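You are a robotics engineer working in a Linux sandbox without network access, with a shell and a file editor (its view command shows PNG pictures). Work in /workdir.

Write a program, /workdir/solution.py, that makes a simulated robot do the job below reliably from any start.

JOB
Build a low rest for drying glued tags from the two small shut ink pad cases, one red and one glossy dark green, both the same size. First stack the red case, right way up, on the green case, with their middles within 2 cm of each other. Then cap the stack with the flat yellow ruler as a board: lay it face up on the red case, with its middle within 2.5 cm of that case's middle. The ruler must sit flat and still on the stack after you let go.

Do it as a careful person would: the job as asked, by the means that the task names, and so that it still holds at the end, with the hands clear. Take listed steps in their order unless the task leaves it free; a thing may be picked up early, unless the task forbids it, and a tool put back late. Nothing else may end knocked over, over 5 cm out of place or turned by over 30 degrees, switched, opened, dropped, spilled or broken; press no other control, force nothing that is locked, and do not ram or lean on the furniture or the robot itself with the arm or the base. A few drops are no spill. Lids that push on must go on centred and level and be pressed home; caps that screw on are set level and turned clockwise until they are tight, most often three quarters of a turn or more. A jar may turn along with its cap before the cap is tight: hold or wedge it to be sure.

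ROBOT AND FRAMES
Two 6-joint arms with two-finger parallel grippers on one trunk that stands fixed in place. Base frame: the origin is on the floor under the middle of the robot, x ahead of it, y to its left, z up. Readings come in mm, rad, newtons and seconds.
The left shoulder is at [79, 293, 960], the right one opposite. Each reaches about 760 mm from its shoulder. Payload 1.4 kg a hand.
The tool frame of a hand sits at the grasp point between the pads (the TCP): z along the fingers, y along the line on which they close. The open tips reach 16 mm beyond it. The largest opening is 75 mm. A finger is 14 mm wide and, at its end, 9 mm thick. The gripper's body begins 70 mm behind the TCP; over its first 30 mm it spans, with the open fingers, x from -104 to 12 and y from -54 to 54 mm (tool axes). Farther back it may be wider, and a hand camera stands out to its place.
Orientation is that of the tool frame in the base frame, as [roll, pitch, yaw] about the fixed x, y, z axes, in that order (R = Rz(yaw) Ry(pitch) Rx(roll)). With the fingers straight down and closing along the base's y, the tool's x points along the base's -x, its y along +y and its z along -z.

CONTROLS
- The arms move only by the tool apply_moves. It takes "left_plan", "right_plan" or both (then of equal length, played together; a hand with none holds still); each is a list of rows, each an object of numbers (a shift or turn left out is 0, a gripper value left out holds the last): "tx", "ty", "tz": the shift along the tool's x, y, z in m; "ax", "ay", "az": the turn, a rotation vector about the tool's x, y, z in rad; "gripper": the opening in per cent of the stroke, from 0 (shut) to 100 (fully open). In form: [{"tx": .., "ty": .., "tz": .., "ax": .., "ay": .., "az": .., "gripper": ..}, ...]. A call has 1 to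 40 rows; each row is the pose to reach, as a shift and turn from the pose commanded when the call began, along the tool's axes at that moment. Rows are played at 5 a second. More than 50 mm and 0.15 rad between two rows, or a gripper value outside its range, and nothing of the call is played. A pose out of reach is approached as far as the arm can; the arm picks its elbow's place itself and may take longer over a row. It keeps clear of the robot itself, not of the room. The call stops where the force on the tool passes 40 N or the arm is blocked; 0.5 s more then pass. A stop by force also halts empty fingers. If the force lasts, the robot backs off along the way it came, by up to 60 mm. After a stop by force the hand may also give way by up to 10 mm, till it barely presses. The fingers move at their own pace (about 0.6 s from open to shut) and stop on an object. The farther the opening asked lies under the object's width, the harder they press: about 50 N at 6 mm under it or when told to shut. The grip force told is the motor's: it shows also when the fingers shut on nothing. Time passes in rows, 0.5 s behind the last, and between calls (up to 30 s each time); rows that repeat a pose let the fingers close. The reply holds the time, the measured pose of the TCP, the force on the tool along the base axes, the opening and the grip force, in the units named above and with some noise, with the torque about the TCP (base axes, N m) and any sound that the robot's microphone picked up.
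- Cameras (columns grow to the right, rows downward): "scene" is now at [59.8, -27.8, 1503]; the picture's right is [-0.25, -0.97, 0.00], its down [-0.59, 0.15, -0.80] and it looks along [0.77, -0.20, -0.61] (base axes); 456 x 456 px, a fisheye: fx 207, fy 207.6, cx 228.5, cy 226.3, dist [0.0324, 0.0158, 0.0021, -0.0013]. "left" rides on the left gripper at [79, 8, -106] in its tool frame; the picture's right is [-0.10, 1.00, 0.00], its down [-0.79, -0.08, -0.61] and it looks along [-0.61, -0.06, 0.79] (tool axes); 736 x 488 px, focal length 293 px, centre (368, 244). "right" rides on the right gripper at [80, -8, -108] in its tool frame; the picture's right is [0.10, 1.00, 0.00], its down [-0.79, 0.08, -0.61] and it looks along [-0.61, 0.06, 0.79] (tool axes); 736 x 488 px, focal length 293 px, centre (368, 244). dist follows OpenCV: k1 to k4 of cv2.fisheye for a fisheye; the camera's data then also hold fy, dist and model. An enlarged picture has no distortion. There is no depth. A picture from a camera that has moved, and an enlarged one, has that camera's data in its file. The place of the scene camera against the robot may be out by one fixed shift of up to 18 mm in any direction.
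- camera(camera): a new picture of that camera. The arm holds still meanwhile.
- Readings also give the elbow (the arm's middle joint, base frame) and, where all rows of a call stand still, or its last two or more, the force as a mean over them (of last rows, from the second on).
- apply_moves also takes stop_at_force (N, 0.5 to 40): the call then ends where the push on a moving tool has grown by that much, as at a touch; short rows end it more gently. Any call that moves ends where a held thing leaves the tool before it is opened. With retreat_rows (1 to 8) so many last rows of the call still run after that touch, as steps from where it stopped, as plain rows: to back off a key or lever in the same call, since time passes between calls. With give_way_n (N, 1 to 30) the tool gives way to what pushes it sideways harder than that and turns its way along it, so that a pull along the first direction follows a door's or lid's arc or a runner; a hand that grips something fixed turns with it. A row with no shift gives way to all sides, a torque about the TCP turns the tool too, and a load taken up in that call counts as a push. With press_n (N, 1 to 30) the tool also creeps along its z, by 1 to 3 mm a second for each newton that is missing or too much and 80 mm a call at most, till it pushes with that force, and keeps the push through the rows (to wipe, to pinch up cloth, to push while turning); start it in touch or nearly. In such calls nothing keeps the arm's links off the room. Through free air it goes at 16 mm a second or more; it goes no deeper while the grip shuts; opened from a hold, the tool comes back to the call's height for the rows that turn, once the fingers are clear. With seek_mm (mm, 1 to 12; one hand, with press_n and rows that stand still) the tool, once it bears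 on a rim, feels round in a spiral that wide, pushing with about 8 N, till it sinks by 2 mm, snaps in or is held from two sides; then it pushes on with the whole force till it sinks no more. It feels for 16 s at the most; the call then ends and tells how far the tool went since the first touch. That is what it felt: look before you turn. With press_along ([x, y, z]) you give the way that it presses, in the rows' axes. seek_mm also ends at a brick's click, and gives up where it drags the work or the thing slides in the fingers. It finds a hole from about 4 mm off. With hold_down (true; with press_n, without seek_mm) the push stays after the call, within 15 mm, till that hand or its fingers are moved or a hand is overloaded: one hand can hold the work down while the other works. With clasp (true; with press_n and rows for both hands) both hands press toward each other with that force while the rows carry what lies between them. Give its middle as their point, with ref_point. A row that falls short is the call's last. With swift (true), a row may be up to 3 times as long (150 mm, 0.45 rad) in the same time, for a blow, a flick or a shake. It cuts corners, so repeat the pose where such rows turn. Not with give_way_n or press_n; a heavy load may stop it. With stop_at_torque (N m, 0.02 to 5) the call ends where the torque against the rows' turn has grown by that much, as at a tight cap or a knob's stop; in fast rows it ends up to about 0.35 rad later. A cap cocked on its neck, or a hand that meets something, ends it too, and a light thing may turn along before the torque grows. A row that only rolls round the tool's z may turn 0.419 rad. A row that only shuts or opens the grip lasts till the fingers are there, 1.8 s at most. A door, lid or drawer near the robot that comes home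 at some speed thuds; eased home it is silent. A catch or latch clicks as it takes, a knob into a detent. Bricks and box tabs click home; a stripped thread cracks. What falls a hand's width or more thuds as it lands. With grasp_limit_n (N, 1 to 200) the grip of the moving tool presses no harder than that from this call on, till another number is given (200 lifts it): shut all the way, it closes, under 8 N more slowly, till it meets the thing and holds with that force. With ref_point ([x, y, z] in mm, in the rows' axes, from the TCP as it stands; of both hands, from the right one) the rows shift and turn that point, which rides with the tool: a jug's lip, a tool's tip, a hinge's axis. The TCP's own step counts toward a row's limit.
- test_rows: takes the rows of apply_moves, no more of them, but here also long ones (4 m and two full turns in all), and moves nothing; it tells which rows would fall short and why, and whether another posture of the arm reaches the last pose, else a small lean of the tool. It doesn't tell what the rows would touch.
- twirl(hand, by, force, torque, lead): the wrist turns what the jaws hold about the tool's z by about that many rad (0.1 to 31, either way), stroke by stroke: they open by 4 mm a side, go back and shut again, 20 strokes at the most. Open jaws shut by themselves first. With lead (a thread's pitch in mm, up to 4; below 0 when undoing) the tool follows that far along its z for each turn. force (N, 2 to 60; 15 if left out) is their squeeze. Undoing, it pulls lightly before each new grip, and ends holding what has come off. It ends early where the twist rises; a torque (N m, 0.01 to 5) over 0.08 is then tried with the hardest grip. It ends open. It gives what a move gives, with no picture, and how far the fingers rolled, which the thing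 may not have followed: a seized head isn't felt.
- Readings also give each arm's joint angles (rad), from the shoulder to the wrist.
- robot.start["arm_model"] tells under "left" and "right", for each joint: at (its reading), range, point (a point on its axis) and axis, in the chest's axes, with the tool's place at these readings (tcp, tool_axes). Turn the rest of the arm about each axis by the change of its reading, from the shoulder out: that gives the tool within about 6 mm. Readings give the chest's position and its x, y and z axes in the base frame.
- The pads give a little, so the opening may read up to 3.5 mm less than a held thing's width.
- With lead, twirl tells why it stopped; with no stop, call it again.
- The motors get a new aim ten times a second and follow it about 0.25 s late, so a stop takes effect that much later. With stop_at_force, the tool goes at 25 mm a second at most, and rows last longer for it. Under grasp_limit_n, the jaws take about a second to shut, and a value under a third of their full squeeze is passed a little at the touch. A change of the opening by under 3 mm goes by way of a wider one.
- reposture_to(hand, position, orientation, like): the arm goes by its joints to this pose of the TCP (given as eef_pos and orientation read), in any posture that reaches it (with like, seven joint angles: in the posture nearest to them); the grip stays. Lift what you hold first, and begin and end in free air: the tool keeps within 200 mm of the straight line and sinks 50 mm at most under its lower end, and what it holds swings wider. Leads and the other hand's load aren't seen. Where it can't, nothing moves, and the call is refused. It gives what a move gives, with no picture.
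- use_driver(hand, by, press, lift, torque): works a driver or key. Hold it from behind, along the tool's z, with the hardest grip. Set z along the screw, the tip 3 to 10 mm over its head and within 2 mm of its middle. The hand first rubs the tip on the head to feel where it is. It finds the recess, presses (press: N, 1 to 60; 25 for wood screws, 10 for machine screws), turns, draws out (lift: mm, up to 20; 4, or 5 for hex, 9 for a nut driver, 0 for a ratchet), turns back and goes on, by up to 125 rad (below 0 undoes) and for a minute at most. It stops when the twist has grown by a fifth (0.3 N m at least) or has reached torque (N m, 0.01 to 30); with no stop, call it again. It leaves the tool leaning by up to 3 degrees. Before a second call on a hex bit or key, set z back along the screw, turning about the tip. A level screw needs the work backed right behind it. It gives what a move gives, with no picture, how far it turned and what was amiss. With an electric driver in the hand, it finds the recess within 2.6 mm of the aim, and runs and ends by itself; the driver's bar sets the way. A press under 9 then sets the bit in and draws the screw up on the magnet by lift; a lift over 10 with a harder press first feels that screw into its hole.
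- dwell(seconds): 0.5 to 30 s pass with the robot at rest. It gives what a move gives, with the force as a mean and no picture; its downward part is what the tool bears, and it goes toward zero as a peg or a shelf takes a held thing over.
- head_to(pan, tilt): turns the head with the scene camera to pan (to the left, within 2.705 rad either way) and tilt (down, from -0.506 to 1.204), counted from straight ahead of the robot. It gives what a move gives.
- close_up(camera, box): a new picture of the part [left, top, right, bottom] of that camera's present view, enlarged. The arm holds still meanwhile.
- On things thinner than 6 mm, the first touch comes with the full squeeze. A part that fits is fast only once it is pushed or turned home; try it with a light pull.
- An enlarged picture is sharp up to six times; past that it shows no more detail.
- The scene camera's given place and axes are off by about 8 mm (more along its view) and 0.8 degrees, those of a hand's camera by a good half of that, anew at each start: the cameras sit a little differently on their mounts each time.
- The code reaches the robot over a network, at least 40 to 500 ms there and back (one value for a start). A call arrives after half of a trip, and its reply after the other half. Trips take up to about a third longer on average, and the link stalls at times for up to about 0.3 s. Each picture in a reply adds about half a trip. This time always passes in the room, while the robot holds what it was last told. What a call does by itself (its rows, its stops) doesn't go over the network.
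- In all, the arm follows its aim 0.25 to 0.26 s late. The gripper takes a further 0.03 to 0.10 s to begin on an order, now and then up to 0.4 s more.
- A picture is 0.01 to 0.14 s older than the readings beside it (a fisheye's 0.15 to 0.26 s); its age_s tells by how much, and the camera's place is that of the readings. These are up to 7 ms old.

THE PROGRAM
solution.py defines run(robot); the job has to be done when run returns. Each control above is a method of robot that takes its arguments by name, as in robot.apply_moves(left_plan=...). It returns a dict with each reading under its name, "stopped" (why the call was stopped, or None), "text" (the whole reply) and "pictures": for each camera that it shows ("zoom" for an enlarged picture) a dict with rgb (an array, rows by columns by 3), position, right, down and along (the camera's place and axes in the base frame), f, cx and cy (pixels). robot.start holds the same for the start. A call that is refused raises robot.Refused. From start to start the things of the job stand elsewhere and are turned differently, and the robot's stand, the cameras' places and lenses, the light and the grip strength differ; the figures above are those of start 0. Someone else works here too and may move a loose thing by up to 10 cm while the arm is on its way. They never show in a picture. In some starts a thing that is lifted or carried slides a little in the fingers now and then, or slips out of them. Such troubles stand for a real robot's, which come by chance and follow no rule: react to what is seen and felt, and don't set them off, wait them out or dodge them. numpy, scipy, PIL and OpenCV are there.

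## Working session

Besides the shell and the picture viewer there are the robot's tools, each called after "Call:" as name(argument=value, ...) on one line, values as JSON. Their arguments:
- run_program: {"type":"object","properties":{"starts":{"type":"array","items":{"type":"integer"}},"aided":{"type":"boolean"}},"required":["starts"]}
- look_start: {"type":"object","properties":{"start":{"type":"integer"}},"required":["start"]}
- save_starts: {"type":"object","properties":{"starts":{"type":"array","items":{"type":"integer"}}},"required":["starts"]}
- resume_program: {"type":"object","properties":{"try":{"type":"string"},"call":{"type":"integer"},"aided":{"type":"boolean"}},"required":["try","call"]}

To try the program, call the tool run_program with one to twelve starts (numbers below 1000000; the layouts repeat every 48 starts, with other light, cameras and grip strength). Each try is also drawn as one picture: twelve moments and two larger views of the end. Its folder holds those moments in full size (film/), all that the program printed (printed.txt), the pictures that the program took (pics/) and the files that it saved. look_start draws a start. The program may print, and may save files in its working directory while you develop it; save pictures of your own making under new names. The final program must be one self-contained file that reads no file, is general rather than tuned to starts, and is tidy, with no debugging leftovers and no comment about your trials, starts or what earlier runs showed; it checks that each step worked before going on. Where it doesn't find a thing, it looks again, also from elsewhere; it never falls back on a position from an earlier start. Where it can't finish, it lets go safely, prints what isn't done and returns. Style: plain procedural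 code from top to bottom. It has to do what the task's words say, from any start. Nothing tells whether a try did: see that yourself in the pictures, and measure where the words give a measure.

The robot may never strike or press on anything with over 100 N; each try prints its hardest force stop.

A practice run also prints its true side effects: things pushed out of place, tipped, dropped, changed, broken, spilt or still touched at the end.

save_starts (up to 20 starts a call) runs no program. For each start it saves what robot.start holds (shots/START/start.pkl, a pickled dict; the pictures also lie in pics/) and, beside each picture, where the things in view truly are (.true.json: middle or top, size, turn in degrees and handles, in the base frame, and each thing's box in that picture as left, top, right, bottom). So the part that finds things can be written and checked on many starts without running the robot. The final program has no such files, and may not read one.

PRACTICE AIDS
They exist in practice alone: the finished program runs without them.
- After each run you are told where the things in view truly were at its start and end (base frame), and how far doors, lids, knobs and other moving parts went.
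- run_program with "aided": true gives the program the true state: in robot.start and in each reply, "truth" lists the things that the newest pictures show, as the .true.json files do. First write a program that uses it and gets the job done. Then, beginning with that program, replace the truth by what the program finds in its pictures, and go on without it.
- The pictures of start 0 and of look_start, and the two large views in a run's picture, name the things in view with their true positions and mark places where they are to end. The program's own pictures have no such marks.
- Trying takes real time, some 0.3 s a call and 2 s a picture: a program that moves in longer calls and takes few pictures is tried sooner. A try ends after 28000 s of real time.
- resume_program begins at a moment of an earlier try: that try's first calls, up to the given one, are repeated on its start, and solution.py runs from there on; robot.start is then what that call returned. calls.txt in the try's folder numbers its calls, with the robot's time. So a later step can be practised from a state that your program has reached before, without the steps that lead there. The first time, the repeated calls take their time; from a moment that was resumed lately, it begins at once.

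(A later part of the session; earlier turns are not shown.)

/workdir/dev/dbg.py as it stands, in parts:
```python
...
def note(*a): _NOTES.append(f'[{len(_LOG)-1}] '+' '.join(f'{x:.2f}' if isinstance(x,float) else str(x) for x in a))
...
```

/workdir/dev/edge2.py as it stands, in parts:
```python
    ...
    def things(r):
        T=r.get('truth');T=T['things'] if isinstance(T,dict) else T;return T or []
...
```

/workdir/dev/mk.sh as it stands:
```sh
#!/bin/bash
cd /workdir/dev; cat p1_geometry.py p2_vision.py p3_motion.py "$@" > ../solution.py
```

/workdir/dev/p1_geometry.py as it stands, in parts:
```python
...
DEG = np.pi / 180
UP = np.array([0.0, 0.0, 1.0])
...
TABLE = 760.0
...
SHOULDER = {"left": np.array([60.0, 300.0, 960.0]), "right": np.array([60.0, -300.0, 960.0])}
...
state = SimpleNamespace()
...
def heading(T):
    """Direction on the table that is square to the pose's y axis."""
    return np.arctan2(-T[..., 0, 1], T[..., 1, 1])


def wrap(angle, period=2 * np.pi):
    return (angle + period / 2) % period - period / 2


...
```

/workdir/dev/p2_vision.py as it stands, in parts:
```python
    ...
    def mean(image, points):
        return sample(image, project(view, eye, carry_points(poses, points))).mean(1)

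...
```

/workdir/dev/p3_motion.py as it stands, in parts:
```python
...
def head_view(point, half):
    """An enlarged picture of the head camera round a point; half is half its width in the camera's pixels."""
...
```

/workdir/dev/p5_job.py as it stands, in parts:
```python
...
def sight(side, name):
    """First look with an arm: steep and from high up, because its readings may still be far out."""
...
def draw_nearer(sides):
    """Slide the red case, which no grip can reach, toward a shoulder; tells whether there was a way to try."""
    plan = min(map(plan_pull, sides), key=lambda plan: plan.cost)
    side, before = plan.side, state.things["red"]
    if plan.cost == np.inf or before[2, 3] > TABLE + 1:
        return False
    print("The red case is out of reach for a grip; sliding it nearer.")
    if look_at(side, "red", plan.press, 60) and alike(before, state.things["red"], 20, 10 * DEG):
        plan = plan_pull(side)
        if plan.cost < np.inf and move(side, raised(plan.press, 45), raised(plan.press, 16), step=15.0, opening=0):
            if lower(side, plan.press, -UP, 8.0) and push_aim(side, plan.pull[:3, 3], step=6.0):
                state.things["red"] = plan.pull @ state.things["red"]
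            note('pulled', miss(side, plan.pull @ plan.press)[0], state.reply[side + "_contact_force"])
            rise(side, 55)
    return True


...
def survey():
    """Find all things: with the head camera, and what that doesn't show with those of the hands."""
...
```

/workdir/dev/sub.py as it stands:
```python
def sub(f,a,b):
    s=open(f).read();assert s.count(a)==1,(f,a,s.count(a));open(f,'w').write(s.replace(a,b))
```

Call:
resume_program(try="040_start605", call=24, aided=true)

```text
start 605: the program ran to its end; ended at 142 s after 45 calls; force stops 0; side effects: none; picture: runs/043_start605/film.png
truly, at the start (base frame, mm): ink pad middle [657.0, 47.0, 768.0], turned 166.0 degrees; ink pad middle [641.0, -163.0, 768.0], turned -150.0 degrees; ruler middle [503.0, 88.0, 761.0], turned -115.0 degrees; gift tag middle [311.0, 523.0, 760.0], turned 40.0 degrees; gift tag middle [371.0, 470.0, 760.0], turned 53.0 degrees; gift tag middle [262.0, 587.0, 760.0], turned 57.0 degrees; journal card middle [392.0, 612.0, 760.0], turned -40.0 degrees; journal card middle [456.0, 541.0, 760.0], turned -49.0 degrees; journal card middle [318.0, 672.0, 760.0], turned -52.0 degrees; rubber stamp middle [484.0, 682.0, 773.0], turned -50.0 degrees; card scrap middle [481.0, 361.0, 760.0], turned -31.0 degrees; rubber stamp middle [537.0, 629.0, 773.0], turned -41.0 degrees; corner rounder lever middle [587.0, 510.0, 809.0], turned to -0.0 degrees (shut 0.0, open 16.0); corner rounder punch middle [594.0, 516.0, 791.0], slid to -0.0 (shut 0.0, open 7.0); corner rounder middle [576.0, 499.0, 783.0], turned -45.0 degrees; pencil middle [435.0, 810.0, 764.0], turned 47.0 degrees
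truly, at the end (base frame, mm): ink pad middle [652.0, 27.0, 768.0], turned 168.0 degrees; ink pad middle [641.0, -163.0, 768.0], turned -150.0 degrees; ruler middle [503.0, 88.0, 761.0], turned -115.0 degrees; gift tag middle [262.0, 587.0, 760.0], turned 57.0 degrees; gift tag middle [311.0, 523.0, 760.0], turned 40.0 degrees; journal card middle [318.0, 672.0, 760.0], turned -52.0 degrees; gift tag middle [371.0, 470.0, 760.0], turned 53.0 degrees; journal card middle [392.0, 612.0, 760.0], turned -40.0 degrees; journal card middle [456.0, 541.0, 760.0], turned -49.0 degrees; rubber stamp middle [484.0, 682.0, 773.0], turned -50.0 degrees; rubber stamp middle [537.0, 629.0, 773.0], turned -41.0 degrees; card scrap middle [481.0, 361.0, 760.0], turned -31.0 degrees; pencil middle [435.0, 810.0, 764.0], turned 47.0 degrees; corner rounder lever middle [587.0, 510.0, 809.0], turned to -0.0 degrees (shut 0.0, open 16.0); corner rounder middle [576.0, 499.0, 783.0], turned -45.0 degrees
truly, parts that move: corner rounder lever turns from 0 (shut) to 16 (open) degrees: -0 at the start, -0 to -0 on the way, -0 at the end; corner rounder punch slides from 0 (shut) to 7 (open) mm: -0 at the start, -0 to -0 on the way, -0 at the end; red ink pad lid turns from 0 (shut) to 150 (open) degrees: -0 at the start, -0 to -0 on the way, -0 at the end; green ink pad lid turns from 0 (shut) to 150 (open) degrees: -0 at the start, -0 to -0 on the way, -0 at the end; punch pliers handle turns from 0 (shut) to 19 (open) degrees: -0 at the start, -0 to -0 on the way, -0 at the end; finished flipbook cover turns from 0 (shut) to 160 (open) degrees: -0 at the start, -0 to -0 on the way, -0 at the end; finished flipbook flap turns from -8 (shut) to 150 (open) degrees: -0 at the start, -0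 to -0 on the way, -0 at the end; closure flap turns from 0 (shut) to 178 (open) degrees: 163 at the start, 163 to 163 on the way, 163 at the end
The red case is out of reach for a grip; sliding it nearer.
The cases are not stacked and the ruler is not in place: test.
```

```bash
cd /workdir; cat runs/043_start605/notes.txt | cut -c1-220; cat runs/043_start605/printed.txt
```

```text
[5] face scene 0.17741446 1.00
[5] look scene ruler True [505.4 112.3 760. ] 65   err [-0.3  0.2 -0.2] [-0.7  3.  11.2] 0.2s
[6] look scene red True [715.7  23.  760. ] -12   err [-0.3  0.5 -0.4] [-2.   3.4  7.6] 0.3s
[7] look scene green True [ 642.8 -140.4  760. ] 30   err [-0.4  0.6 -0.5] [-4.3  1.5  5.9] 0.5s
[10]    truth ink p [715.0, 1.0, 768.0] 168.0 0 | ink p [641.0, -163.0, 768.0] -150.0 0 | ruler [503.0, 88.0, 761.0] -115.0 0
[10] look left red True [717.2  25.1 760. ] -12 moved [0.4 0.9] 0.2  err [ 0.4 -1.4 -0.4  0.6] [-5.7 19.3  5.9] 0.8s
[13]    truth ink p [715.0, 1.0, 768.0] 168.0 0 | ink p [641.0, -163.0, 768.0] -150.0 0 | ruler [503.0, 88.0, 761.0] -115.0 0
[13] look right red True [717.3  23.2 760. ] -12 moved [ 0.4 -1.8] -0.1  err [ 0.4 -2.8  1.   0. ] [-9.3 19.7 -0.9] 0.9s
[14] pull left 4.56 0 62.00 -45.00 0.00
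[14] pull right 5.80 0 62.00 -45.00 -20.00
[17]    truth ink p [715.0, 1.0, 768.0] 168.0 0 | ink p [641.0, -163.0, 768.0] -150.0 0 | ruler [503.0, 88.0, 761.0] -115.0 0
[17] look left red True [717.6  24.3 760. ] -13 moved [0.1 1.2] -0.3  err [ 0.5 -1.6 -0.4  0.7] [-7.9 17.6  1.9] 0.7s
[17] pull left 4.42 0 62.00 -45.00 0.00
[19]   lower [  0.9   2.1 -28.9] lag 15.89 [-0.4  0.1  0.1] [-2.7, 0.4, 0.8]
[20]   lower [  1.2   1.6 -25.3] lag 15.29 [-0.1 -0.2  0.2] [-7.8, 2.4, 2.5]
[21]   lower [ -0.3   0.9 -22.3] lag 15.29 [-0.1 -0.1 -0.1] [1.8, -1.5, -1.0]
[22]   lower [ -0.1   0.8 -21.5] lag 17.49 [-0.  -0.2  0. ] [-4.8, 1.5, 1.9]
[23]   lower [ -0.    0.7 -19.1] lag 18.09 [-0.  -0.2  0. ] [-1.3, 0.1, 1.5]
[24]   lower [ -1.6   0.8 -18.8] lag 20.79 [-0.5  0.5  0.1] [-0.2, 0.0, 1.5]
[25]   lower [ -0.6   0.2 -13.7] lag 18.69 [-0.2  0.2  0.1] [-2.4, 1.5, 0.5]
[26]   lower [ 0.3 -0.2 -9.8] lag 17.79 [-0.1 -0.1 -0. ] [-4.3, 0.7, 2.0]
[27]   lower [ 1.4 -0.5 -5.2] lag 16.19 [ 0.2 -0.3  0.1] [-4.9, 2.4, 1.8]
[28]   lower [-0.1 -0.2 -4.6] lag 18.59 [ 0.3  0.1 -0. ] [-7.5, 2.7, 2.8]
[29]   lower [-1.2 -0.  -3.8] lag 20.79 [-0.3  0.4 -0. ] [-9.9, 2.4, 3.5]
[30]   lower [-2.4  0.5 -4.3] lag 24.29 [-0.5  0.7  0.1] [-1.0, -0.1, 3.3]
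[31] pulled [-8.8  4.1 -2.9] [4.0, -2.0, -0.6]
[34]   rise [  2.4  -1.6 -24.9] [ 0.5 -0.4 -0. ]
[36]    truth ink p [652.0, 27.0, 768.0] 168.0 0 | ink p [641.0, -163.0, 768.0] -150.0 0 | ruler [503.0, 88.0, 761.0] -115.0 0
[41] face scene 0.18391941 1.00
[41] look scene ruler True [503.2 111.  760. ] 65 moved [0.2 1.3] 0.0  err [-0.3  0.7 -0.7] [-6.3  3.8  5. ] 0.3s
[42] look scene green True [ 642.6 -140.5  760. ] 30 moved [0.  1.7] 0.1  err [-0.3  0.7 -0.7] [-6.3  3.1  4.3] 0.4s
[42] after left cost 4.5 tilt 44 back 4 skew 0 final False goal [380. 159. 760.] 15
The red case is out of reach for a grip; sliding it nearer.
The cases are not stacked and the ruler is not in place: test.
```

```bash
cd /workdir/dev; cat > tp.py <<'EOF'

_build=build
def build():
    global PULL
    survey()
    state.middle = np.mean([T[1, 3] for T in state.things.values()]) / 2
    state.wide = head_view([560, state.middle, TABLE], 85)
    sight('left','red')
    for k in range(2):
        d=np.linalg.norm((state.things['red'][:3,3]-SHOULDER['left']-state.error['left'][4:])[:2])
        cross=abs(wrap(heading(state.things['red'])-np.arctan2(*(state.things['red'][1::-1,3]-SHOULDER['left'][1::-1])),np.pi))>25*DEG
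        PULL=d-(715 if cross else 742)
        note('SETUP',d,PULL)
        if PULL>-8: break
        PULL=max(PULL,-70)
        draw_nearer(['left'])
        sight('left','red')
    PULL=80.0
    note('REAL')
    return _build()
EOF
./mk.sh p4_plan.py p5_job.py tp.py dbg.py
```

```text
(no output)
```

Call:
run_program(starts=[21,29,69,77], aided=true)

```text
start 21: the program ran to its end; ended at 368 s after 245 calls; force stops 0; side effects: none; picture: runs/044_start21/film.png
truly, at the start (base frame, mm): ink pad middle [611.0, 57.0, 768.0], turned -67.0 degrees; ink pad middle [709.0, -119.0, 768.0], turned 155.0 degrees; ruler middle [498.0, 154.0, 761.0], turned -139.0 degrees; card scrap middle [445.0, 396.0, 760.0], turned -31.0 degrees; black card strip middle [564.0, 317.0, 760.0]; red ink pad lid middle [609.0, 56.0, 778.0], turned to -0.0 degrees (shut 0.0, open 150.0); gift tag middle [336.0, 506.0, 760.0], turned 53.0 degrees; patterned paper strip middle [637.0, 281.0, 761.0]
truly, at the end (base frame, mm): ink pad middle [712.0, -117.0, 788.0], turned 14.0 degrees; ink pad middle [709.0, -119.0, 768.0], turned 155.0 degrees; ruler middle [716.0, -119.0, 801.0], turned -160.0 degrees; gift tag middle [226.0, 622.0, 760.0], turned 57.0 degrees; gift tag middle [276.0, 559.0, 760.0], turned 40.0 degrees; gift tag middle [336.0, 506.0, 760.0], turned 53.0 degrees; journal card middle [283.0, 707.0, 760.0], turned -52.0 degrees; journal card middle [357.0, 647.0, 760.0], turned -40.0 degrees; journal card middle [420.0, 576.0, 760.0], turned -49.0 degrees; rubber stamp middle [449.0, 718.0, 773.0], turned -50.0 degrees; rubber stamp middle [502.0, 665.0, 773.0], turned -41.0 degrees; card scrap middle [445.0, 396.0, 760.0], turned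 -31.0 degrees; corner rounder lever middle [552.0, 545.0, 809.0], turned to -0.0 degrees (shut 0.0, open 16.0); pencil middle [367.0, 863.0, 764.0], turned 43.0 degrees; corner rounder middle [541.0, 534.0, 783.0], turned -45.0 degrees
truly, parts that move: red ink pad lid turns from 0 (shut) to 150 (open) degrees: -0 at the start, -0 to -0 on the way, -0 at the end; corner rounder lever turns from 0 (shut) to 16 (open) degrees: -0 at the start, -0 to -0 on the way, -0 at the end; corner rounder punch slides from 0 (shut) to 7 (open) mm: -0 at the start, -0 to -0 on the way, -0 at the end; green ink pad lid turns from 0 (shut) to 150 (open) degrees: -0 at the start, -0 to -0 on the way, -0 at the end; punch pliers handle turns from 0 (shut) to 19 (open) degrees: -0 at the start, -0 to -0 on the way, -0 at the end; finished flipbook cover turns from 0 (shut) to 160 (open) degrees: -0 at the start, -0 to -0 on the way, -0 at the end; finished flipbook flap turns from -8 (shut) to 150 (open) degrees: -0 at the start, -0 to -0 on the way, -0 at the end; closure flap turns from 0 (shut) to 178 (open) degrees: 163 at the start, 163 to 163 on the way, 163 at the end
The red case is out of reach for a grip; sliding it nearer.
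The red case is out of reach for a grip; sliding it nearer.
Lost hold of the red case.
The red case lies on the green one, and the ruler on top.

start 29: the program ran to its end; ended at 395 s after 295 calls; force stops 0; side effects: none; picture: runs/044_start29/film.png
truly, at the start (base frame, mm): ink pad middle [657.0, 47.0, 768.0], turned 166.0 degrees; ink pad middle [641.0, -163.0, 768.0], turned -150.0 degrees; ruler middle [503.0, 88.0, 761.0], turned -115.0 degrees; green ink pad lid middle [640.0, -162.0, 778.0], turned to -0.0 degrees (shut 0.0, open 150.0); card scrap middle [481.0, 361.0, 760.0], turned -31.0 degrees; red ink pad lid middle [657.0, 49.0, 778.0], turned to -0.0 degrees (shut 0.0, open 150.0); black card strip middle [599.0, 282.0, 760.0]; gift tag middle [371.0, 470.0, 760.0], turned 53.0 degrees; patterned paper strip middle [672.0, 245.0, 761.0]
truly, at the end (base frame, mm): ink pad middle [645.0, -163.0, 788.0], turned -160.0 degrees; ink pad middle [641.0, -163.0, 768.0], turned -150.0 degrees; ruler middle [646.0, -162.0, 801.0], turned -154.0 degrees; gift tag middle [262.0, 587.0, 760.0], turned 57.0 degrees; gift tag middle [311.0, 523.0, 760.0], turned 40.0 degrees; journal card middle [318.0, 672.0, 760.0], turned -52.0 degrees; journal card middle [392.0, 612.0, 760.0], turned -40.0 degrees; gift tag middle [371.0, 470.0, 760.0], turned 53.0 degrees; journal card middle [456.0, 541.0, 760.0], turned -49.0 degrees; rubber stamp middle [484.0, 682.0, 773.0], turned -50.0 degrees; rubber stamp middle [537.0, 629.0, 773.0], turned -41.0 degrees; pencil middle [403.0, 827.0, 764.0], turned 43.0 degrees; pencil middle [435.0, 810.0, 764.0], turned 47.0 degrees; card scrap middle [481.0, 361.0, 760.0], turned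 -31.0 degrees; corner rounder lever middle [587.0, 510.0, 809.0], turned to -0.0 degrees (shut 0.0, open 16.0); corner rounder punch middle [594.0, 516.0, 791.0], slid to -0.0 (shut 0.0, open 7.0)
truly, parts that move: green ink pad lid turns from 0 (shut) to 150 (open) degrees: -0 at the start, -0 to -0 on the way, -0 at the end; red ink pad lid turns from 0 (shut) to 150 (open) degrees: -0 at the start, -0 to -0 on the way, -0 at the end; corner rounder lever turns from 0 (shut) to 16 (open) degrees: -0 at the start, -0 to -0 on the way, -0 at the end; corner rounder punch slides from 0 (shut) to 7 (open) mm: -0 at the start, -0 to -0 on the way, -0 at the end; punch pliers handle turns from 0 (shut) to 19 (open) degrees: -0 at the start, -0 to -0 on the way, -0 at the end; finished flipbook cover turns from 0 (shut) to 160 (open) degrees: -0 at the start, -0 to -0 on the way, -0 at the end; finished flipbook flap turns from -8 (shut) to 150 (open) degrees: -0 at the start, -0 to -0 on the way, -0 at the end; closure flap turns from 0 (shut) to 178 (open) degrees: 163 at the start, 163 to 163 on the way, 163 at the end
The red case is out of reach for a grip; sliding it nearer.
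The red case is out of reach for a grip; sliding it nearer.
The red case is out of reach for a grip; sliding it nearer.
The red case doesn't sit well in the fingers; laying it down for a new grip.
The red case lies on the green one, and the ruler on top.

start 69: the program ran to its end; ended at 351 s after 211 calls; force stops 0; side effects: none; picture: runs/044_start69/film.png
truly, at the start (base frame, mm): ink pad middle [611.0, 57.0, 768.0], turned -67.0 degrees; ink pad middle [709.0, -119.0, 768.0], turned 155.0 degrees; ruler middle [498.0, 154.0, 761.0], turned -139.0 degrees; card scrap middle [445.0, 396.0, 760.0], turned -31.0 degrees; black card strip middle [564.0, 317.0, 760.0]; red ink pad lid middle [609.0, 56.0, 778.0], turned to -0.0 degrees (shut 0.0, open 150.0); patterned paper strip middle [637.0, 281.0, 761.0]; gift tag middle [336.0, 506.0, 760.0], turned 53.0 degrees; white chenille tie middle [663.0, 419.0, 763.0]; green ink pad lid middle [710.0, -117.0, 778.0], turned to -0.0 degrees (shut 0.0, open 150.0); corner rounder lever middle [552.0, 545.0, 809.0], turned to -0.0 degrees (shut 0.0, open 16.0); white chenille tie middle [690.0, 429.0, 777.0]; corner rounder middle [541.0, 534.0, 783.0], turned -45.0 degrees; journal card middle [420.0, 576.0, 760.0], turned -49.0 degrees
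truly, at the end (base frame, mm): ink pad middle [710.0, -120.0, 788.0], turned 15.0 degrees; ink pad middle [709.0, -119.0, 768.0], turned 155.0 degrees; ruler middle [709.0, -121.0, 801.0], turned -159.0 degrees; gift tag middle [276.0, 559.0, 760.0], turned 40.0 degrees; gift tag middle [226.0, 622.0, 760.0], turned 57.0 degrees; gift tag middle [336.0, 506.0, 760.0], turned 53.0 degrees; journal card middle [357.0, 647.0, 760.0], turned -40.0 degrees; journal card middle [283.0, 707.0, 760.0], turned -52.0 degrees; journal card middle [420.0, 576.0, 760.0], turned -49.0 degrees; rubber stamp middle [449.0, 718.0, 773.0], turned -50.0 degrees; card scrap middle [445.0, 396.0, 760.0], turned -31.0 degrees; rubber stamp middle [502.0, 665.0, 773.0], turned -41.0 degrees; corner rounder lever middle [552.0, 545.0, 809.0], turned to -0.0 degrees (shut 0.0, open 16.0); corner rounder middle [541.0, 534.0, 783.0], turned -45.0 degrees; pencil middle [367.0, 863.0, 764.0], turned 43.0 degrees
truly, parts that move: red ink pad lid turns from 0 (shut) to 150 (open) degrees: -0 at the start, -0 to -0 on the way, -0 at the end; green ink pad lid turns from 0 (shut) to 150 (open) degrees: -0 at the start, -0 to -0 on the way, -0 at the end; corner rounder lever turns from 0 (shut) to 16 (open) degrees: -0 at the start, -0 to -0 on the way, -0 at the end; punch pliers handle turns from 0 (shut) to 19 (open) degrees: -0 at the start, -0 to -0 on the way, -0 at the end; finished flipbook cover turns from 0 (shut) to 160 (open) degrees: -0 at the start, -0 to -0 on the way, -0 at the end; finished flipbook flap turns from -8 (shut) to 150 (open) degrees: -0 at the start, -0 to -0 on the way, -0 at the end; closure flap turns from 0 (shut) to 178 (open) degrees: 163 at the start,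 163 to 163 on the way, 163 at the end; black flipbook cover turns from 0 (shut) to 178 (open) degrees: -0 at the start, -0 to -0 on the way, -0 at the end
The red case is out of reach for a grip; sliding it nearer.
The red case is out of reach for a grip; sliding it nearer.
The red case lies on the green one, and the ruler on top.

start 77: the program ran to its end; ended at 376 s after 249 calls; force stops 0; side effects: none; picture: runs/044_start77/film.png
truly, at the start (base frame, mm): ink pad middle [657.0, 47.0, 768.0], turned 166.0 degrees; ink pad middle [641.0, -163.0, 768.0], turned -150.0 degrees; ruler middle [503.0, 88.0, 761.0], turned -115.0 degrees; card scrap middle [481.0, 361.0, 760.0], turned -31.0 degrees; black card strip middle [599.0, 282.0, 760.0]; red ink pad lid middle [657.0, 49.0, 778.0], turned to -0.0 degrees (shut 0.0, open 150.0); patterned paper strip middle [672.0, 245.0, 761.0]; gift tag middle [371.0, 470.0, 760.0], turned 53.0 degrees; green ink pad lid middle [640.0, -162.0, 778.0], turned to -0.0 degrees (shut 0.0, open 150.0); corner rounder lever middle [587.0, 510.0, 809.0], turned to -0.0 degrees (shut 0.0, open 16.0); journal card middle [456.0, 541.0, 760.0], turned -49.0 degrees; corner rounder middle [576.0, 499.0, 783.0], turned -45.0 degrees; corner rounder punch middle [594.0, 516.0, 791.0], slid to -0.0 (shut 0.0, open 7.0); white chenille tie middle [725.0, 393.0, 777.0]
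truly, at the end (base frame, mm): ink pad middle [641.0, -164.0, 788.0], turned -165.0 degrees; ink pad middle [641.0, -163.0, 768.0], turned -150.0 degrees; ruler middle [641.0, -164.0, 801.0], turned -154.0 degrees; gift tag middle [262.0, 587.0, 760.0], turned 57.0 degrees; gift tag middle [311.0, 523.0, 760.0], turned 40.0 degrees; journal card middle [318.0, 672.0, 760.0], turned -52.0 degrees; journal card middle [392.0, 612.0, 760.0], turned -40.0 degrees; gift tag middle [371.0, 470.0, 760.0], turned 53.0 degrees; journal card middle [456.0, 541.0, 760.0], turned -49.0 degrees; rubber stamp middle [484.0, 682.0, 773.0], turned -50.0 degrees; pencil middle [403.0, 827.0, 764.0], turned 43.0 degrees; pencil middle [435.0, 810.0, 764.0], turned 47.0 degrees; rubber stamp middle [537.0, 629.0, 773.0], turned -41.0 degrees; corner rounder lever middle [587.0, 510.0, 809.0], turned to -0.0 degrees (shut 0.0, open 16.0); card scrap middle [481.0, 361.0, 760.0], turned -31.0 degrees; corner rounder punch middle [594.0, 516.0, 791.0], slid to -0.0 (shut 0.0, open 7.0)
truly, parts that move: red ink pad lid turns from 0 (shut) to 150 (open) degrees: -0 at the start, -0 to -0 on the way, -0 at the end; green ink pad lid turns from 0 (shut) to 150 (open) degrees: -0 at the start, -0 to -0 on the way, -0 at the end; corner rounder lever turns from 0 (shut) to 16 (open) degrees: -0 at the start, -0 to -0 on the way, -0 at the end; corner rounder punch slides from 0 (shut) to 7 (open) mm: -0 at the start, -0 to -0 on the way, -0 at the end; punch pliers handle turns from 0 (shut) to 19 (open) degrees: -0 at the start, -0 to -0 on the way, -0 at the end; finished flipbook cover turns from 0 (shut) to 160 (open) degrees: -0 at the start, -0 to -0 on the way, -0 at the end; finished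 flipbook flap turns from -8 (shut) to 150 (open) degrees: -0 at the start, -0 to -0 on the way, -0 at the end; closure flap turns from 0 (shut) to 178 (open) degrees: 163 at the start, 163 to 163 on the way, 163 at the end
The red case is out of reach for a grip; sliding it nearer.
The red case is out of reach for a grip; sliding it nearer.
The red case is out of reach for a grip; sliding it nearer.
The red case lies on the green one, and the ruler on top.
```

```bash
cd /workdir; for s in 21 29 69 77; do echo == $s; grep -E "SETUP|REAL|pull|plan|truth|STOP|LOST" runs/044_start$s/notes.txt | cut -c1-130 | head -32; done
```

```text
== 21
[11]    truth ink p [611.0, 57.0, 768.0] -67.0 0 | ink p [709.0, -119.0, 768.0] 155.0 0 | ruler [498.0, 154.0, 761.0] -139.0 0
[11] SETUP 597.89 -117.11
[11] pull left 4.09 0 50.00 0.00 -20.00
[13]    truth ink p [611.0, 57.0, 768.0] -67.0 0 | ink p [709.0, -119.0, 768.0] 155.0 0 | ruler [498.0, 154.0, 761.0] -139.0 0
[13] pull left 4.07 0 50.00 0.00 -20.00
[27] pulled [-3.8 -1.6  1.5] [-6.9, 4.6, 2.4]
[33]    truth ink p [627.0, 43.0, 768.0] -67.0 0 | ink p [709.0, -119.0, 768.0] 155.0 0 | ruler [498.0, 154.0, 761.0] -139.0 0
[33] SETUP 613.89 -101.11
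[33] pull left 2.97 0 54.00 0.00 -20.00
[35]    truth ink p [627.0, 43.0, 768.0] -67.0 0 | ink p [709.0, -119.0, 768.0] 155.0 0 | ruler [498.0, 154.0, 761.0] -139.0 0
[35] pull left 3.03 0 54.00 0.00 -20.00
[48] pulled [-2.1 -3.9  4.3] [-6.7, 4.0, 1.4]
[54]    truth ink p [635.0, 37.0, 768.0] -68.0 0 | ink p [709.0, -119.0, 768.0] 155.0 0 | ruler [498.0, 154.0, 761.0] -139.0 0
[54] REAL
[61] plan left cost 6.1 tilt 47 back 4 skew 0 final False goal [ 580.  -108.8  760. ] 135
[64]    truth ink p [635.0, 37.0, 768.0] -68.0 0 | ink p [709.0, -119.0, 768.0] 155.0 0 | ruler [498.0, 154.0, 761.0] -139.0 0
[64] plan left cost 6.3 tilt 47 back 4 skew 0 final False goal [ 580.  -108.8  760. ] 135
[66]    truth ink p [635.0, 37.0, 768.0] -68.0 0 | ink p [709.0, -119.0, 768.0] 155.0 0 | ruler [498.0, 154.0, 761.0] -139.0 0
[78]    truth ink p [635.0, 37.0, 768.0] -68.0 0 | ink p [709.0, -119.0, 768.0] 155.0 0 | ruler [498.0, 154.0, 761.0] -139.0 0
[80]    truth ink p [637.0, 37.0, 768.0] -68.0 0 | ink p [709.0, -119.0, 768.0] 155.0 0 | ruler [498.0, 154.0, 761.0] -139.0 0
[85]    truth ink p [637.0, 37.0, 803.0] -68.0 0 | ink p [709.0, -119.0, 768.0] 155.0 0 | ruler [498.0, 154.0, 761.0] -139.0 0
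[85] plan left cost 5.1 tilt 45 back 1 skew -0 final False goal [ 580.  -108.8  760. ] 135
[87]    truth ink p [561.0, -107.0, 789.0] -46.0 2 | ink p [709.0, -119.0, 768.0] 155.0 0 | ruler [498.0, 154.0, 761.0] -139.0 0
[98]    truth ink p [565.0, -110.0, 769.0] -46.0 1 | ink p [709.0, -119.0, 768.0] 155.0 0 | ruler [498.0, 154.0, 761.0] -139.0 0
[105]    truth ink p [564.0, -110.0, 768.0] -46.0 0 | ink p [709.0, -119.0, 768.0] 155.0 0 | ruler [498.0, 154.0, 761.0] -139.0 0
[113] plan right cost 2.2 tilt 50 back 13 skew 0 final True goal [ 729.7 -119.7  780. ] -164
[115]    truth ink p [564.0, -110.0, 768.0] -46.0 0 | ink p [709.0, -119.0, 768.0] 155.0 0 | ruler [498.0, 154.0, 761.0] -139.0 0
[117]    truth ink p [564.0, -110.0, 768.0] -46.0 0 | ink p [709.0, -119.0, 768.0] 155.0 0 | ruler [498.0, 154.0, 761.0] -139.0 0
[117] plan right cost 1.3 tilt 47 back 4 skew 0 final True goal [ 728.  -119.3  780. ] -164
[119]    truth ink p [564.0, -110.0, 768.0] -46.0 0 | ink p [709.0, -119.0, 768.0] 155.0 0 | ruler [498.0, 154.0, 761.0] -139.0 0
[128]    truth ink p [564.0, -110.0, 768.0] -46.0 0 | ink p [709.0, -119.0, 768.0] 155.0 0 | ruler [498.0, 154.0, 761.0] -139.0 0
[130]    truth ink p [565.0, -109.0, 768.0] -46.0 0 | ink p [709.0, -119.0, 768.0] 155.0 0 | ruler [498.0, 154.0, 761.0] -139.0 0
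== 29
[11]    truth ink p [657.0, 47.0, 768.0] 166.0 0 | ink p [641.0, -163.0, 768.0] -150.0 0 | ruler [503.0, 88.0, 761.0] -115.0 0
[11] SETUP 653.22 -88.78
[11] pull left 5.00 0 62.00 45.00 20.00
[13]    truth ink p [657.0, 47.0, 768.0] 166.0 0 | ink p [641.0, -163.0, 768.0] -150.0 0 | ruler [503.0, 88.0, 761.0] -115.0 0
[13] pull left 5.00 0 62.00 45.00 20.00
[24] pulled [-2.6  2.4 -4.3] [-7.9, 3.9, 3.2]
[30]    truth ink p [728.0, 42.0, 768.0] 166.0 0 | ink p [641.0, -163.0, 768.0] -150.0 0 | ruler [503.0, 88.0, 761.0] -115.0 0
[30] SETUP 721.02 -20.98
[30] pull left 5.77 0 66.00 -45.00 0.00
[32]    truth ink p [728.0, 42.0, 768.0] 166.0 0 | ink p [641.0, -163.0, 768.0] -150.0 0 | ruler [503.0, 88.0, 761.0] -115.0 0
[32] pull left 5.82 0 66.00 45.00 0.00
[45] pulled [-2.7  2.2 -3.2] [1.5, 0.0, 1.6]
[51]    truth ink p [748.0, 33.0, 768.0] 166.0 0 | ink p [641.0, -163.0, 768.0] -150.0 0 | ruler [503.0, 88.0, 761.0] -115.0 0
[51] REAL
[60]    truth ink p [748.0, 33.0, 768.0] 166.0 0 | ink p [641.0, -163.0, 768.0] -150.0 0 | ruler [503.0, 88.0, 761.0] -115.0 0
[61] plan left cost inf tilt -20 back -13 skew 0 final True goal [ 641.  -163.3  780. ] 30
[61] pull left 6.38 0 66.00 -45.00 20.00
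[61] pull right inf 0 30.00 -45.00 -60.00
[64]    truth ink p [748.0, 33.0, 768.0] 166.0 0 | ink p [641.0, -163.0, 768.0] -150.0 0 | ruler [503.0, 88.0, 761.0] -115.0 0
[64] pull left 6.58 0 66.00 -45.00 20.00
[76] pulled [-8.5 -1.5 -1.7] [6.2, -1.1, -0.7]
[88] plan left cost 4.9 tilt 47 back 9 skew 0 final False goal [380.  154.3 760. ] 15
[91]    truth ink p [679.0, 37.0, 768.0] 165.0 0 | ink p [641.0, -163.0, 768.0] -150.0 0 | ruler [503.0, 88.0, 761.0] -115.0 0
[91] plan left cost 5.0 tilt 47 back 9 skew 0 final False goal [380.  154.3 760. ] 15
[93]    truth ink p [679.0, 37.0, 768.0] 165.0 0 | ink p [641.0, -163.0, 768.0] -150.0 0 | ruler [503.0, 88.0, 761.0] -115.0 0
[102]    truth ink p [679.0, 37.0, 768.0] 165.0 0 | ink p [641.0, -163.0, 768.0] -150.0 0 | ruler [503.0, 88.0, 761.0] -115.0 0
[104]    truth ink p [681.0, 38.0, 768.0] 165.0 0 | ink p [641.0, -163.0, 768.0] -150.0 0 | ruler [503.0, 88.0, 761.0] -115.0 0
[109]    truth ink p [683.0, 37.0, 810.0] 165.0 0 | ink p [641.0, -163.0, 768.0] -150.0 0 | ruler [503.0, 88.0, 761.0] -115.0 0
[109] plan left cost 3.5 tilt 46 back 10 skew 0 final False goal [380.  154.3 760. ] 15
[111]    truth ink p [383.0, 155.0, 789.0] -166.0 1 | ink p [641.0, -163.0, 768.0] -150.0 0 | ruler [503.0, 88.0, 761.0] -115.0 0
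[123]    truth ink p [389.0, 152.0, 769.0] -166.0 1 | ink p [641.0, -163.0, 768.0] -150.0 0 | ruler [503.0, 88.0, 761.0] -115.0 0
[130]    truth ink p [389.0, 152.0, 768.0] -166.0 0 | ink p [641.0, -163.0, 768.0] -150.0 0 | ruler [503.0, 88.0, 761.0] -115.0 0
== 69
[11]    truth ink p [611.0, 57.0, 768.0] -67.0 0 | ink p [709.0, -119.0, 768.0] 155.0 0 | ruler [498.0, 154.0, 761.0] -139.0 0
[11] SETUP 596.42 -118.58
[11] pull left 4.08 0 50.00 0.00 -20.00
[13]    truth ink p [611.0, 57.0, 768.0] -67.0 0 | ink p [709.0, -119.0, 768.0] 155.0 0 | ruler [498.0, 154.0, 761.0] -139.0 0
[13] pull left 4.05 0 50.00 0.00 -20.00
[27] pulled [-2.5 -1.6  1.5] [-6.2, 3.4, 2.7]
[33]    truth ink p [626.0, 46.0, 768.0] -67.0 0 | ink p [709.0, -119.0, 768.0] 155.0 0 | ruler [498.0, 154.0, 761.0] -139.0 0
[33] SETUP 610.38 -104.62
[33] pull left 2.91 0 54.00 0.00 -20.00
[35]    truth ink p [626.0, 46.0, 768.0] -67.0 0 | ink p [709.0, -119.0, 768.0] 155.0 0 | ruler [498.0, 154.0, 761.0] -139.0 0
[35] pull left 2.98 0 54.00 0.00 -20.00
[47] pulled [-2.2 -4.3  5.4] [-7.3, 3.8, 1.7]
[53]    truth ink p [632.0, 42.0, 768.0] -67.0 0 | ink p [709.0, -119.0, 768.0] 155.0 0 | ruler [498.0, 154.0, 761.0] -139.0 0
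[53] REAL
[60] plan left cost 5.5 tilt 44 back 4 skew 0 final False goal [580.  -60.1 760. ] 150
[63]    truth ink p [632.0, 42.0, 768.0] -67.0 0 | ink p [709.0, -119.0, 768.0] 155.0 0 | ruler [498.0, 154.0, 761.0] -139.0 0
[63] plan left cost 5.4 tilt 44 back 4 skew 0 final False goal [580.  -60.1 760. ] 150
[65]    truth ink p [632.0, 42.0, 768.0] -67.0 0 | ink p [709.0, -119.0, 768.0] 155.0 0 | ruler [498.0, 154.0, 761.0] -139.0 0
[74]    truth ink p [632.0, 42.0, 768.0] -67.0 0 | ink p [709.0, -119.0, 768.0] 155.0 0 | ruler [498.0, 154.0, 761.0] -139.0 0
[76]    truth ink p [631.0, 41.0, 768.0] -67.0 0 | ink p [709.0, -119.0, 768.0] 155.0 0 | ruler [498.0, 154.0, 761.0] -139.0 0
[81]    truth ink p [632.0, 41.0, 807.0] -67.0 0 | ink p [709.0, -119.0, 768.0] 155.0 0 | ruler [498.0, 154.0, 761.0] -139.0 0
[81] plan left cost 4.4 tilt 43 back 4 skew 0 final False goal [580.  -60.1 760. ] 150
[83]    truth ink p [580.0, -73.0, 788.0] -31.0 1 | ink p [709.0, -119.0, 768.0] 155.0 0 | ruler [498.0, 154.0, 761.0] -139.0 0
[94]    truth ink p [584.0, -75.0, 769.0] -30.0 1 | ink p [709.0, -119.0, 768.0] 155.0 0 | ruler [498.0, 154.0, 761.0] -139.0 0
[101]    truth ink p [584.0, -75.0, 768.0] -30.0 0 | ink p [709.0, -119.0, 768.0] 155.0 0 | ruler [498.0, 154.0, 761.0] -139.0 0
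[109] plan right cost 1.4 tilt 50 back 4 skew 0 final True goal [ 707.3 -105.1  780. ] -164
[111]    truth ink p [584.0, -75.0, 768.0] -30.0 0 | ink p [709.0, -119.0, 768.0] 155.0 0 | ruler [498.0, 154.0, 761.0] -139.0 0
[113]    truth ink p [584.0, -75.0, 768.0] -30.0 0 | ink p [709.0, -119.0, 768.0] 155.0 0 | ruler [498.0, 154.0, 761.0] -139.0 0
[113] plan right cost 1.2 tilt 47 back 4 skew 0 final True goal [ 706.4 -105.2  780. ] -170
[115]    truth ink p [584.0, -75.0, 768.0] -30.0 0 | ink p [709.0, -119.0, 768.0] 155.0 0 | ruler [498.0, 154.0, 761.0] -139.0 0
[126]    truth ink p [584.0, -75.0, 768.0] -30.0 0 | ink p [709.0, -119.0, 768.0] 155.0 0 | ruler [498.0, 154.0, 761.0] -139.0 0
[128]    truth ink p [584.0, -76.0, 768.0] -30.0 0 | ink p [709.0, -119.0, 768.0] 155.0 0 | ruler [498.0, 154.0, 761.0] -139.0 0
== 77
[11]    truth ink p [657.0, 47.0, 768.0] 166.0 0 | ink p [641.0, -163.0, 768.0] -150.0 0 | ruler [503.0, 88.0, 761.0] -115.0 0
[11] SETUP 652.35 -89.65
[11] pull left 4.98 0 62.00 45.00 20.00
[13]    truth ink p [657.0, 47.0, 768.0] 166.0 0 | ink p [641.0, -163.0, 768.0] -150.0 0 | ruler [503.0, 88.0, 761.0] -115.0 0
[13] pull left 5.01 0 62.00 45.00 20.00
[24] pulled [-1.7  1.5 -2. ] [-8.0, 3.6, 2.8]
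[30]    truth ink p [721.0, 42.0, 768.0] 166.0 0 | ink p [641.0, -163.0, 768.0] -150.0 0 | ruler [503.0, 88.0, 761.0] -115.0 0
[30] SETUP 715.48 -26.52
[30] pull left 4.86 0 66.00 45.00 20.00
[32]    truth ink p [721.0, 42.0, 768.0] 166.0 0 | ink p [641.0, -163.0, 768.0] -150.0 0 | ruler [503.0, 88.0, 761.0] -115.0 0
[32] pull left 4.91 0 66.00 45.00 20.00
[44] pulled [-0.4  3.2 -1.4] [-8.1, 2.0, 3.7]
[50]    truth ink p [746.0, 36.0, 768.0] 166.0 0 | ink p [641.0, -163.0, 768.0] -150.0 0 | ruler [503.0, 88.0, 761.0] -115.0 0
[50] REAL
[59]    truth ink p [746.0, 36.0, 768.0] 166.0 0 | ink p [641.0, -163.0, 768.0] -150.0 0 | ruler [503.0, 88.0, 761.0] -115.0 0
[60] plan left cost inf tilt -20 back -13 skew 0 final True goal [ 653.5 -188.6  780. ] 30
[60] pull left 6.22 0 62.00 45.00 20.00
[60] pull right inf 0 30.00 -45.00 -60.00
[63]    truth ink p [746.0, 36.0, 768.0] 166.0 0 | ink p [641.0, -163.0, 768.0] -150.0 0 | ruler [503.0, 88.0, 761.0] -115.0 0
[63] pull left 6.43 0 66.00 -45.00 20.00
[78] pulled [-8.8 -2.1  0.5] [6.6, -0.9, -1.6]
[90] plan left cost 4.8 tilt 47 back 4 skew 0 final False goal [380.  143.3 760. ] 15
[93]    truth ink p [676.0, 44.0, 768.0] 166.0 0 | ink p [641.0, -163.0, 768.0] -150.0 0 | ruler [503.0, 88.0, 761.0] -115.0 0
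[93] plan left cost 4.8 tilt 47 back 4 skew 0 final False goal [380.  143.3 760. ] 15
[95]    truth ink p [676.0, 44.0, 768.0] 166.0 0 | ink p [641.0, -163.0, 768.0] -150.0 0 | ruler [503.0, 88.0, 761.0] -115.0 0
[107]    truth ink p [676.0, 44.0, 768.0] 166.0 0 | ink p [641.0, -163.0, 768.0] -150.0 0 | ruler [503.0, 88.0, 761.0] -115.0 0
[109]    truth ink p [677.0, 46.0, 768.0] 165.0 0 | ink p [641.0, -163.0, 768.0] -150.0 0 | ruler [503.0, 88.0, 761.0] -115.0 0
[114]    truth ink p [679.0, 45.0, 809.0] 165.0 0 | ink p [641.0, -163.0, 768.0] -150.0 0 | ruler [503.0, 88.0, 761.0] -115.0 0
[114] plan left cost 3.5 tilt 47 back 3 skew 0 final False goal [380.  143.3 760. ] 15
[116]    truth ink p [370.0, 167.0, 788.0] -166.0 1 | ink p [641.0, -163.0, 768.0] -150.0 0 | ruler [503.0, 88.0, 761.0] -115.0 0
[128]    truth ink p [375.0, 165.0, 769.0] -166.0 2 | ink p [641.0, -163.0, 768.0] -150.0 0 | ruler [503.0, 88.0, 761.0] -115.0 0
[135]    truth ink p [376.0, 164.0, 768.0] -166.0 0 | ink p [641.0, -163.0, 768.0] -150.0 0 | ruler [503.0, 88.0, 761.0] -115.0 0
```

```bash
cd /workdir/dev; PYTHONPATH=. python - <<'EOF'
from sub import sub
sub('p5_job.py','push_aim(side, plan.pull[:3, 3], step=6.0)','push_aim(side, plan.pull[:3, 3] - 4 * UP, step=6.0)')
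sub('tp.py','for k in range(2):','''global push_aim
    _pa=push_aim
    def push_aim(side,shift,*a,**k):
        if k.get('step')==6.0 and PULL<0: _pa(side,-5*UP);shift=shift-4*UP
        return _pa(side,shift,*a,**k)
    for k in range(4):''')
EOF
./mk.sh p4_plan.py p5_job.py tp.py dbg.py
```

```text
(no output)
```

Call:
run_program(starts=[21,69], aided=true)

```text
start 21: the program ran to its end; ended at 540 s after 364 calls; force stops 0; side effects: none; picture: runs/045_start21/film.png
truly, at the start (base frame, mm): ink pad middle [611.0, 57.0, 768.0], turned -67.0 degrees; ink pad middle [709.0, -119.0, 768.0], turned 155.0 degrees; ruler middle [498.0, 154.0, 761.0], turned -139.0 degrees; card scrap middle [445.0, 396.0, 760.0], turned -31.0 degrees; black card strip middle [564.0, 317.0, 760.0]; red ink pad lid middle [609.0, 56.0, 778.0], turned to -0.0 degrees (shut 0.0, open 150.0); gift tag middle [336.0, 506.0, 760.0], turned 53.0 degrees; patterned paper strip middle [637.0, 281.0, 761.0]
truly, at the end (base frame, mm): ink pad middle [712.0, -119.0, 788.0], turned 16.0 degrees; ink pad middle [709.0, -118.0, 768.0], turned 155.0 degrees; ruler middle [714.0, -121.0, 801.0], turned -159.0 degrees; gift tag middle [226.0, 622.0, 760.0], turned 57.0 degrees; gift tag middle [276.0, 559.0, 760.0], turned 40.0 degrees; gift tag middle [336.0, 506.0, 760.0], turned 53.0 degrees; journal card middle [283.0, 707.0, 760.0], turned -52.0 degrees; journal card middle [357.0, 647.0, 760.0], turned -40.0 degrees; journal card middle [420.0, 576.0, 760.0], turned -49.0 degrees; rubber stamp middle [449.0, 718.0, 773.0], turned -50.0 degrees; rubber stamp middle [502.0, 665.0, 773.0], turned -41.0 degrees; card scrap middle [445.0, 396.0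, 760.0], turned -31.0 degrees; corner rounder lever middle [552.0, 545.0, 809.0], turned to -0.0 degrees (shut 0.0, open 16.0); pencil middle [367.0, 863.0, 764.0], turned 43.0 degrees; corner rounder middle [541.0, 534.0, 783.0], turned -45.0 degrees
truly, parts that move: red ink pad lid turns from 0 (shut) to 150 (open) degrees: -0 at the start, -0 to 0.6 on the way, -0 at the end; corner rounder lever turns from 0 (shut) to 16 (open) degrees: -0 at the start, -0 to -0 on the way, -0 at the end; corner rounder punch slides from 0 (shut) to 7 (open) mm: -0 at the start, -0 to -0 on the way, -0 at the end; green ink pad lid turns from 0 (shut) to 150 (open) degrees: -0 at the start, -0 to -0 on the way, -0 at the end; punch pliers handle turns from 0 (shut) to 19 (open) degrees: -0 at the start, -0 to -0 on the way, -0 at the end; finished flipbook cover turns from 0 (shut) to 160 (open) degrees: -0 at the start, -0 to -0 on the way, -0 at the end; finished flipbook flap turns from -8 (shut) to 150 (open) degrees: -0 at the start, -0 to -0 on the way, -0 at the end; closure flap turns from 0 (shut) to 178 (open) degrees: 163 at the start, 163 to 163 on the way, 163 at the end
The red case is out of reach for a grip; sliding it nearer.
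The red case is out of reach for a grip; sliding it nearer.
The red case is out of reach for a grip; sliding it nearer.
The red case is out of reach for a grip; sliding it nearer.
Lost hold of the red case.
Lost hold of the red case.
The red case lies on the green one, and the ruler on top.

start 69: the program ran to its end; ended at 421 s after 255 calls; force stops 0; side effects: none; picture: runs/045_start69/film.png
truly, at the start (base frame, mm): ink pad middle [611.0, 57.0, 768.0], turned -67.0 degrees; ink pad middle [709.0, -119.0, 768.0], turned 155.0 degrees; ruler middle [498.0, 154.0, 761.0], turned -139.0 degrees; card scrap middle [445.0, 396.0, 760.0], turned -31.0 degrees; black card strip middle [564.0, 317.0, 760.0]; red ink pad lid middle [609.0, 56.0, 778.0], turned to -0.0 degrees (shut 0.0, open 150.0); patterned paper strip middle [637.0, 281.0, 761.0]; gift tag middle [336.0, 506.0, 760.0], turned 53.0 degrees; white chenille tie middle [663.0, 419.0, 763.0]; green ink pad lid middle [710.0, -117.0, 778.0], turned to -0.0 degrees (shut 0.0, open 150.0); corner rounder lever middle [552.0, 545.0, 809.0], turned to -0.0 degrees (shut 0.0, open 16.0); white chenille tie middle [690.0, 429.0, 777.0]; corner rounder middle [541.0, 534.0, 783.0], turned -45.0 degrees; journal card middle [420.0, 576.0, 760.0], turned -49.0 degrees
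truly, at the end (base frame, mm): ink pad middle [715.0, -118.0, 788.0], turned 15.0 degrees; ink pad middle [709.0, -119.0, 768.0], turned 155.0 degrees; ruler middle [715.0, -120.0, 801.0], turned -160.0 degrees; gift tag middle [276.0, 559.0, 760.0], turned 40.0 degrees; gift tag middle [226.0, 622.0, 760.0], turned 57.0 degrees; gift tag middle [336.0, 506.0, 760.0], turned 53.0 degrees; journal card middle [357.0, 647.0, 760.0], turned -40.0 degrees; journal card middle [283.0, 707.0, 760.0], turned -52.0 degrees; journal card middle [420.0, 576.0, 760.0], turned -49.0 degrees; rubber stamp middle [449.0, 718.0, 773.0], turned -50.0 degrees; card scrap middle [445.0, 396.0, 760.0], turned -31.0 degrees; rubber stamp middle [502.0, 665.0, 773.0], turned -41.0 degrees; corner rounder lever middle [552.0, 545.0, 809.0], turned to -0.0 degrees (shut 0.0, open 16.0); corner rounder middle [541.0, 534.0, 783.0], turned -45.0 degrees; pencil middle [367.0, 863.0, 764.0], turned 43.0 degrees
truly, parts that move: red ink pad lid turns from 0 (shut) to 150 (open) degrees: -0 at the start, -0 to -0 on the way, -0 at the end; green ink pad lid turns from 0 (shut) to 150 (open) degrees: -0 at the start, -0 to -0 on the way, -0 at the end; corner rounder lever turns from 0 (shut) to 16 (open) degrees: -0 at the start, -0 to -0 on the way, -0 at the end; punch pliers handle turns from 0 (shut) to 19 (open) degrees: -0 at the start, -0 to -0 on the way, -0 at the end; finished flipbook cover turns from 0 (shut) to 160 (open) degrees: -0 at the start, -0 to -0 on the way, -0 at the end; finished flipbook flap turns from -8 (shut) to 150 (open) degrees: -0 at the start, -0 to -0 on the way, -0 at the end; closure flap turns from 0 (shut) to 178 (open) degrees: 163 at the start,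 163 to 163 on the way, 163 at the end; black flipbook cover turns from 0 (shut) to 178 (open) degrees: -0 at the start, -0 to -0 on the way, -0 at the end
The red case is out of reach for a grip; sliding it nearer.
The red case is out of reach for a grip; sliding it nearer.
The red case is out of reach for a grip; sliding it nearer.
The red case is out of reach for a grip; sliding it nearer.
The red case lies on the green one, and the ruler on top.
```

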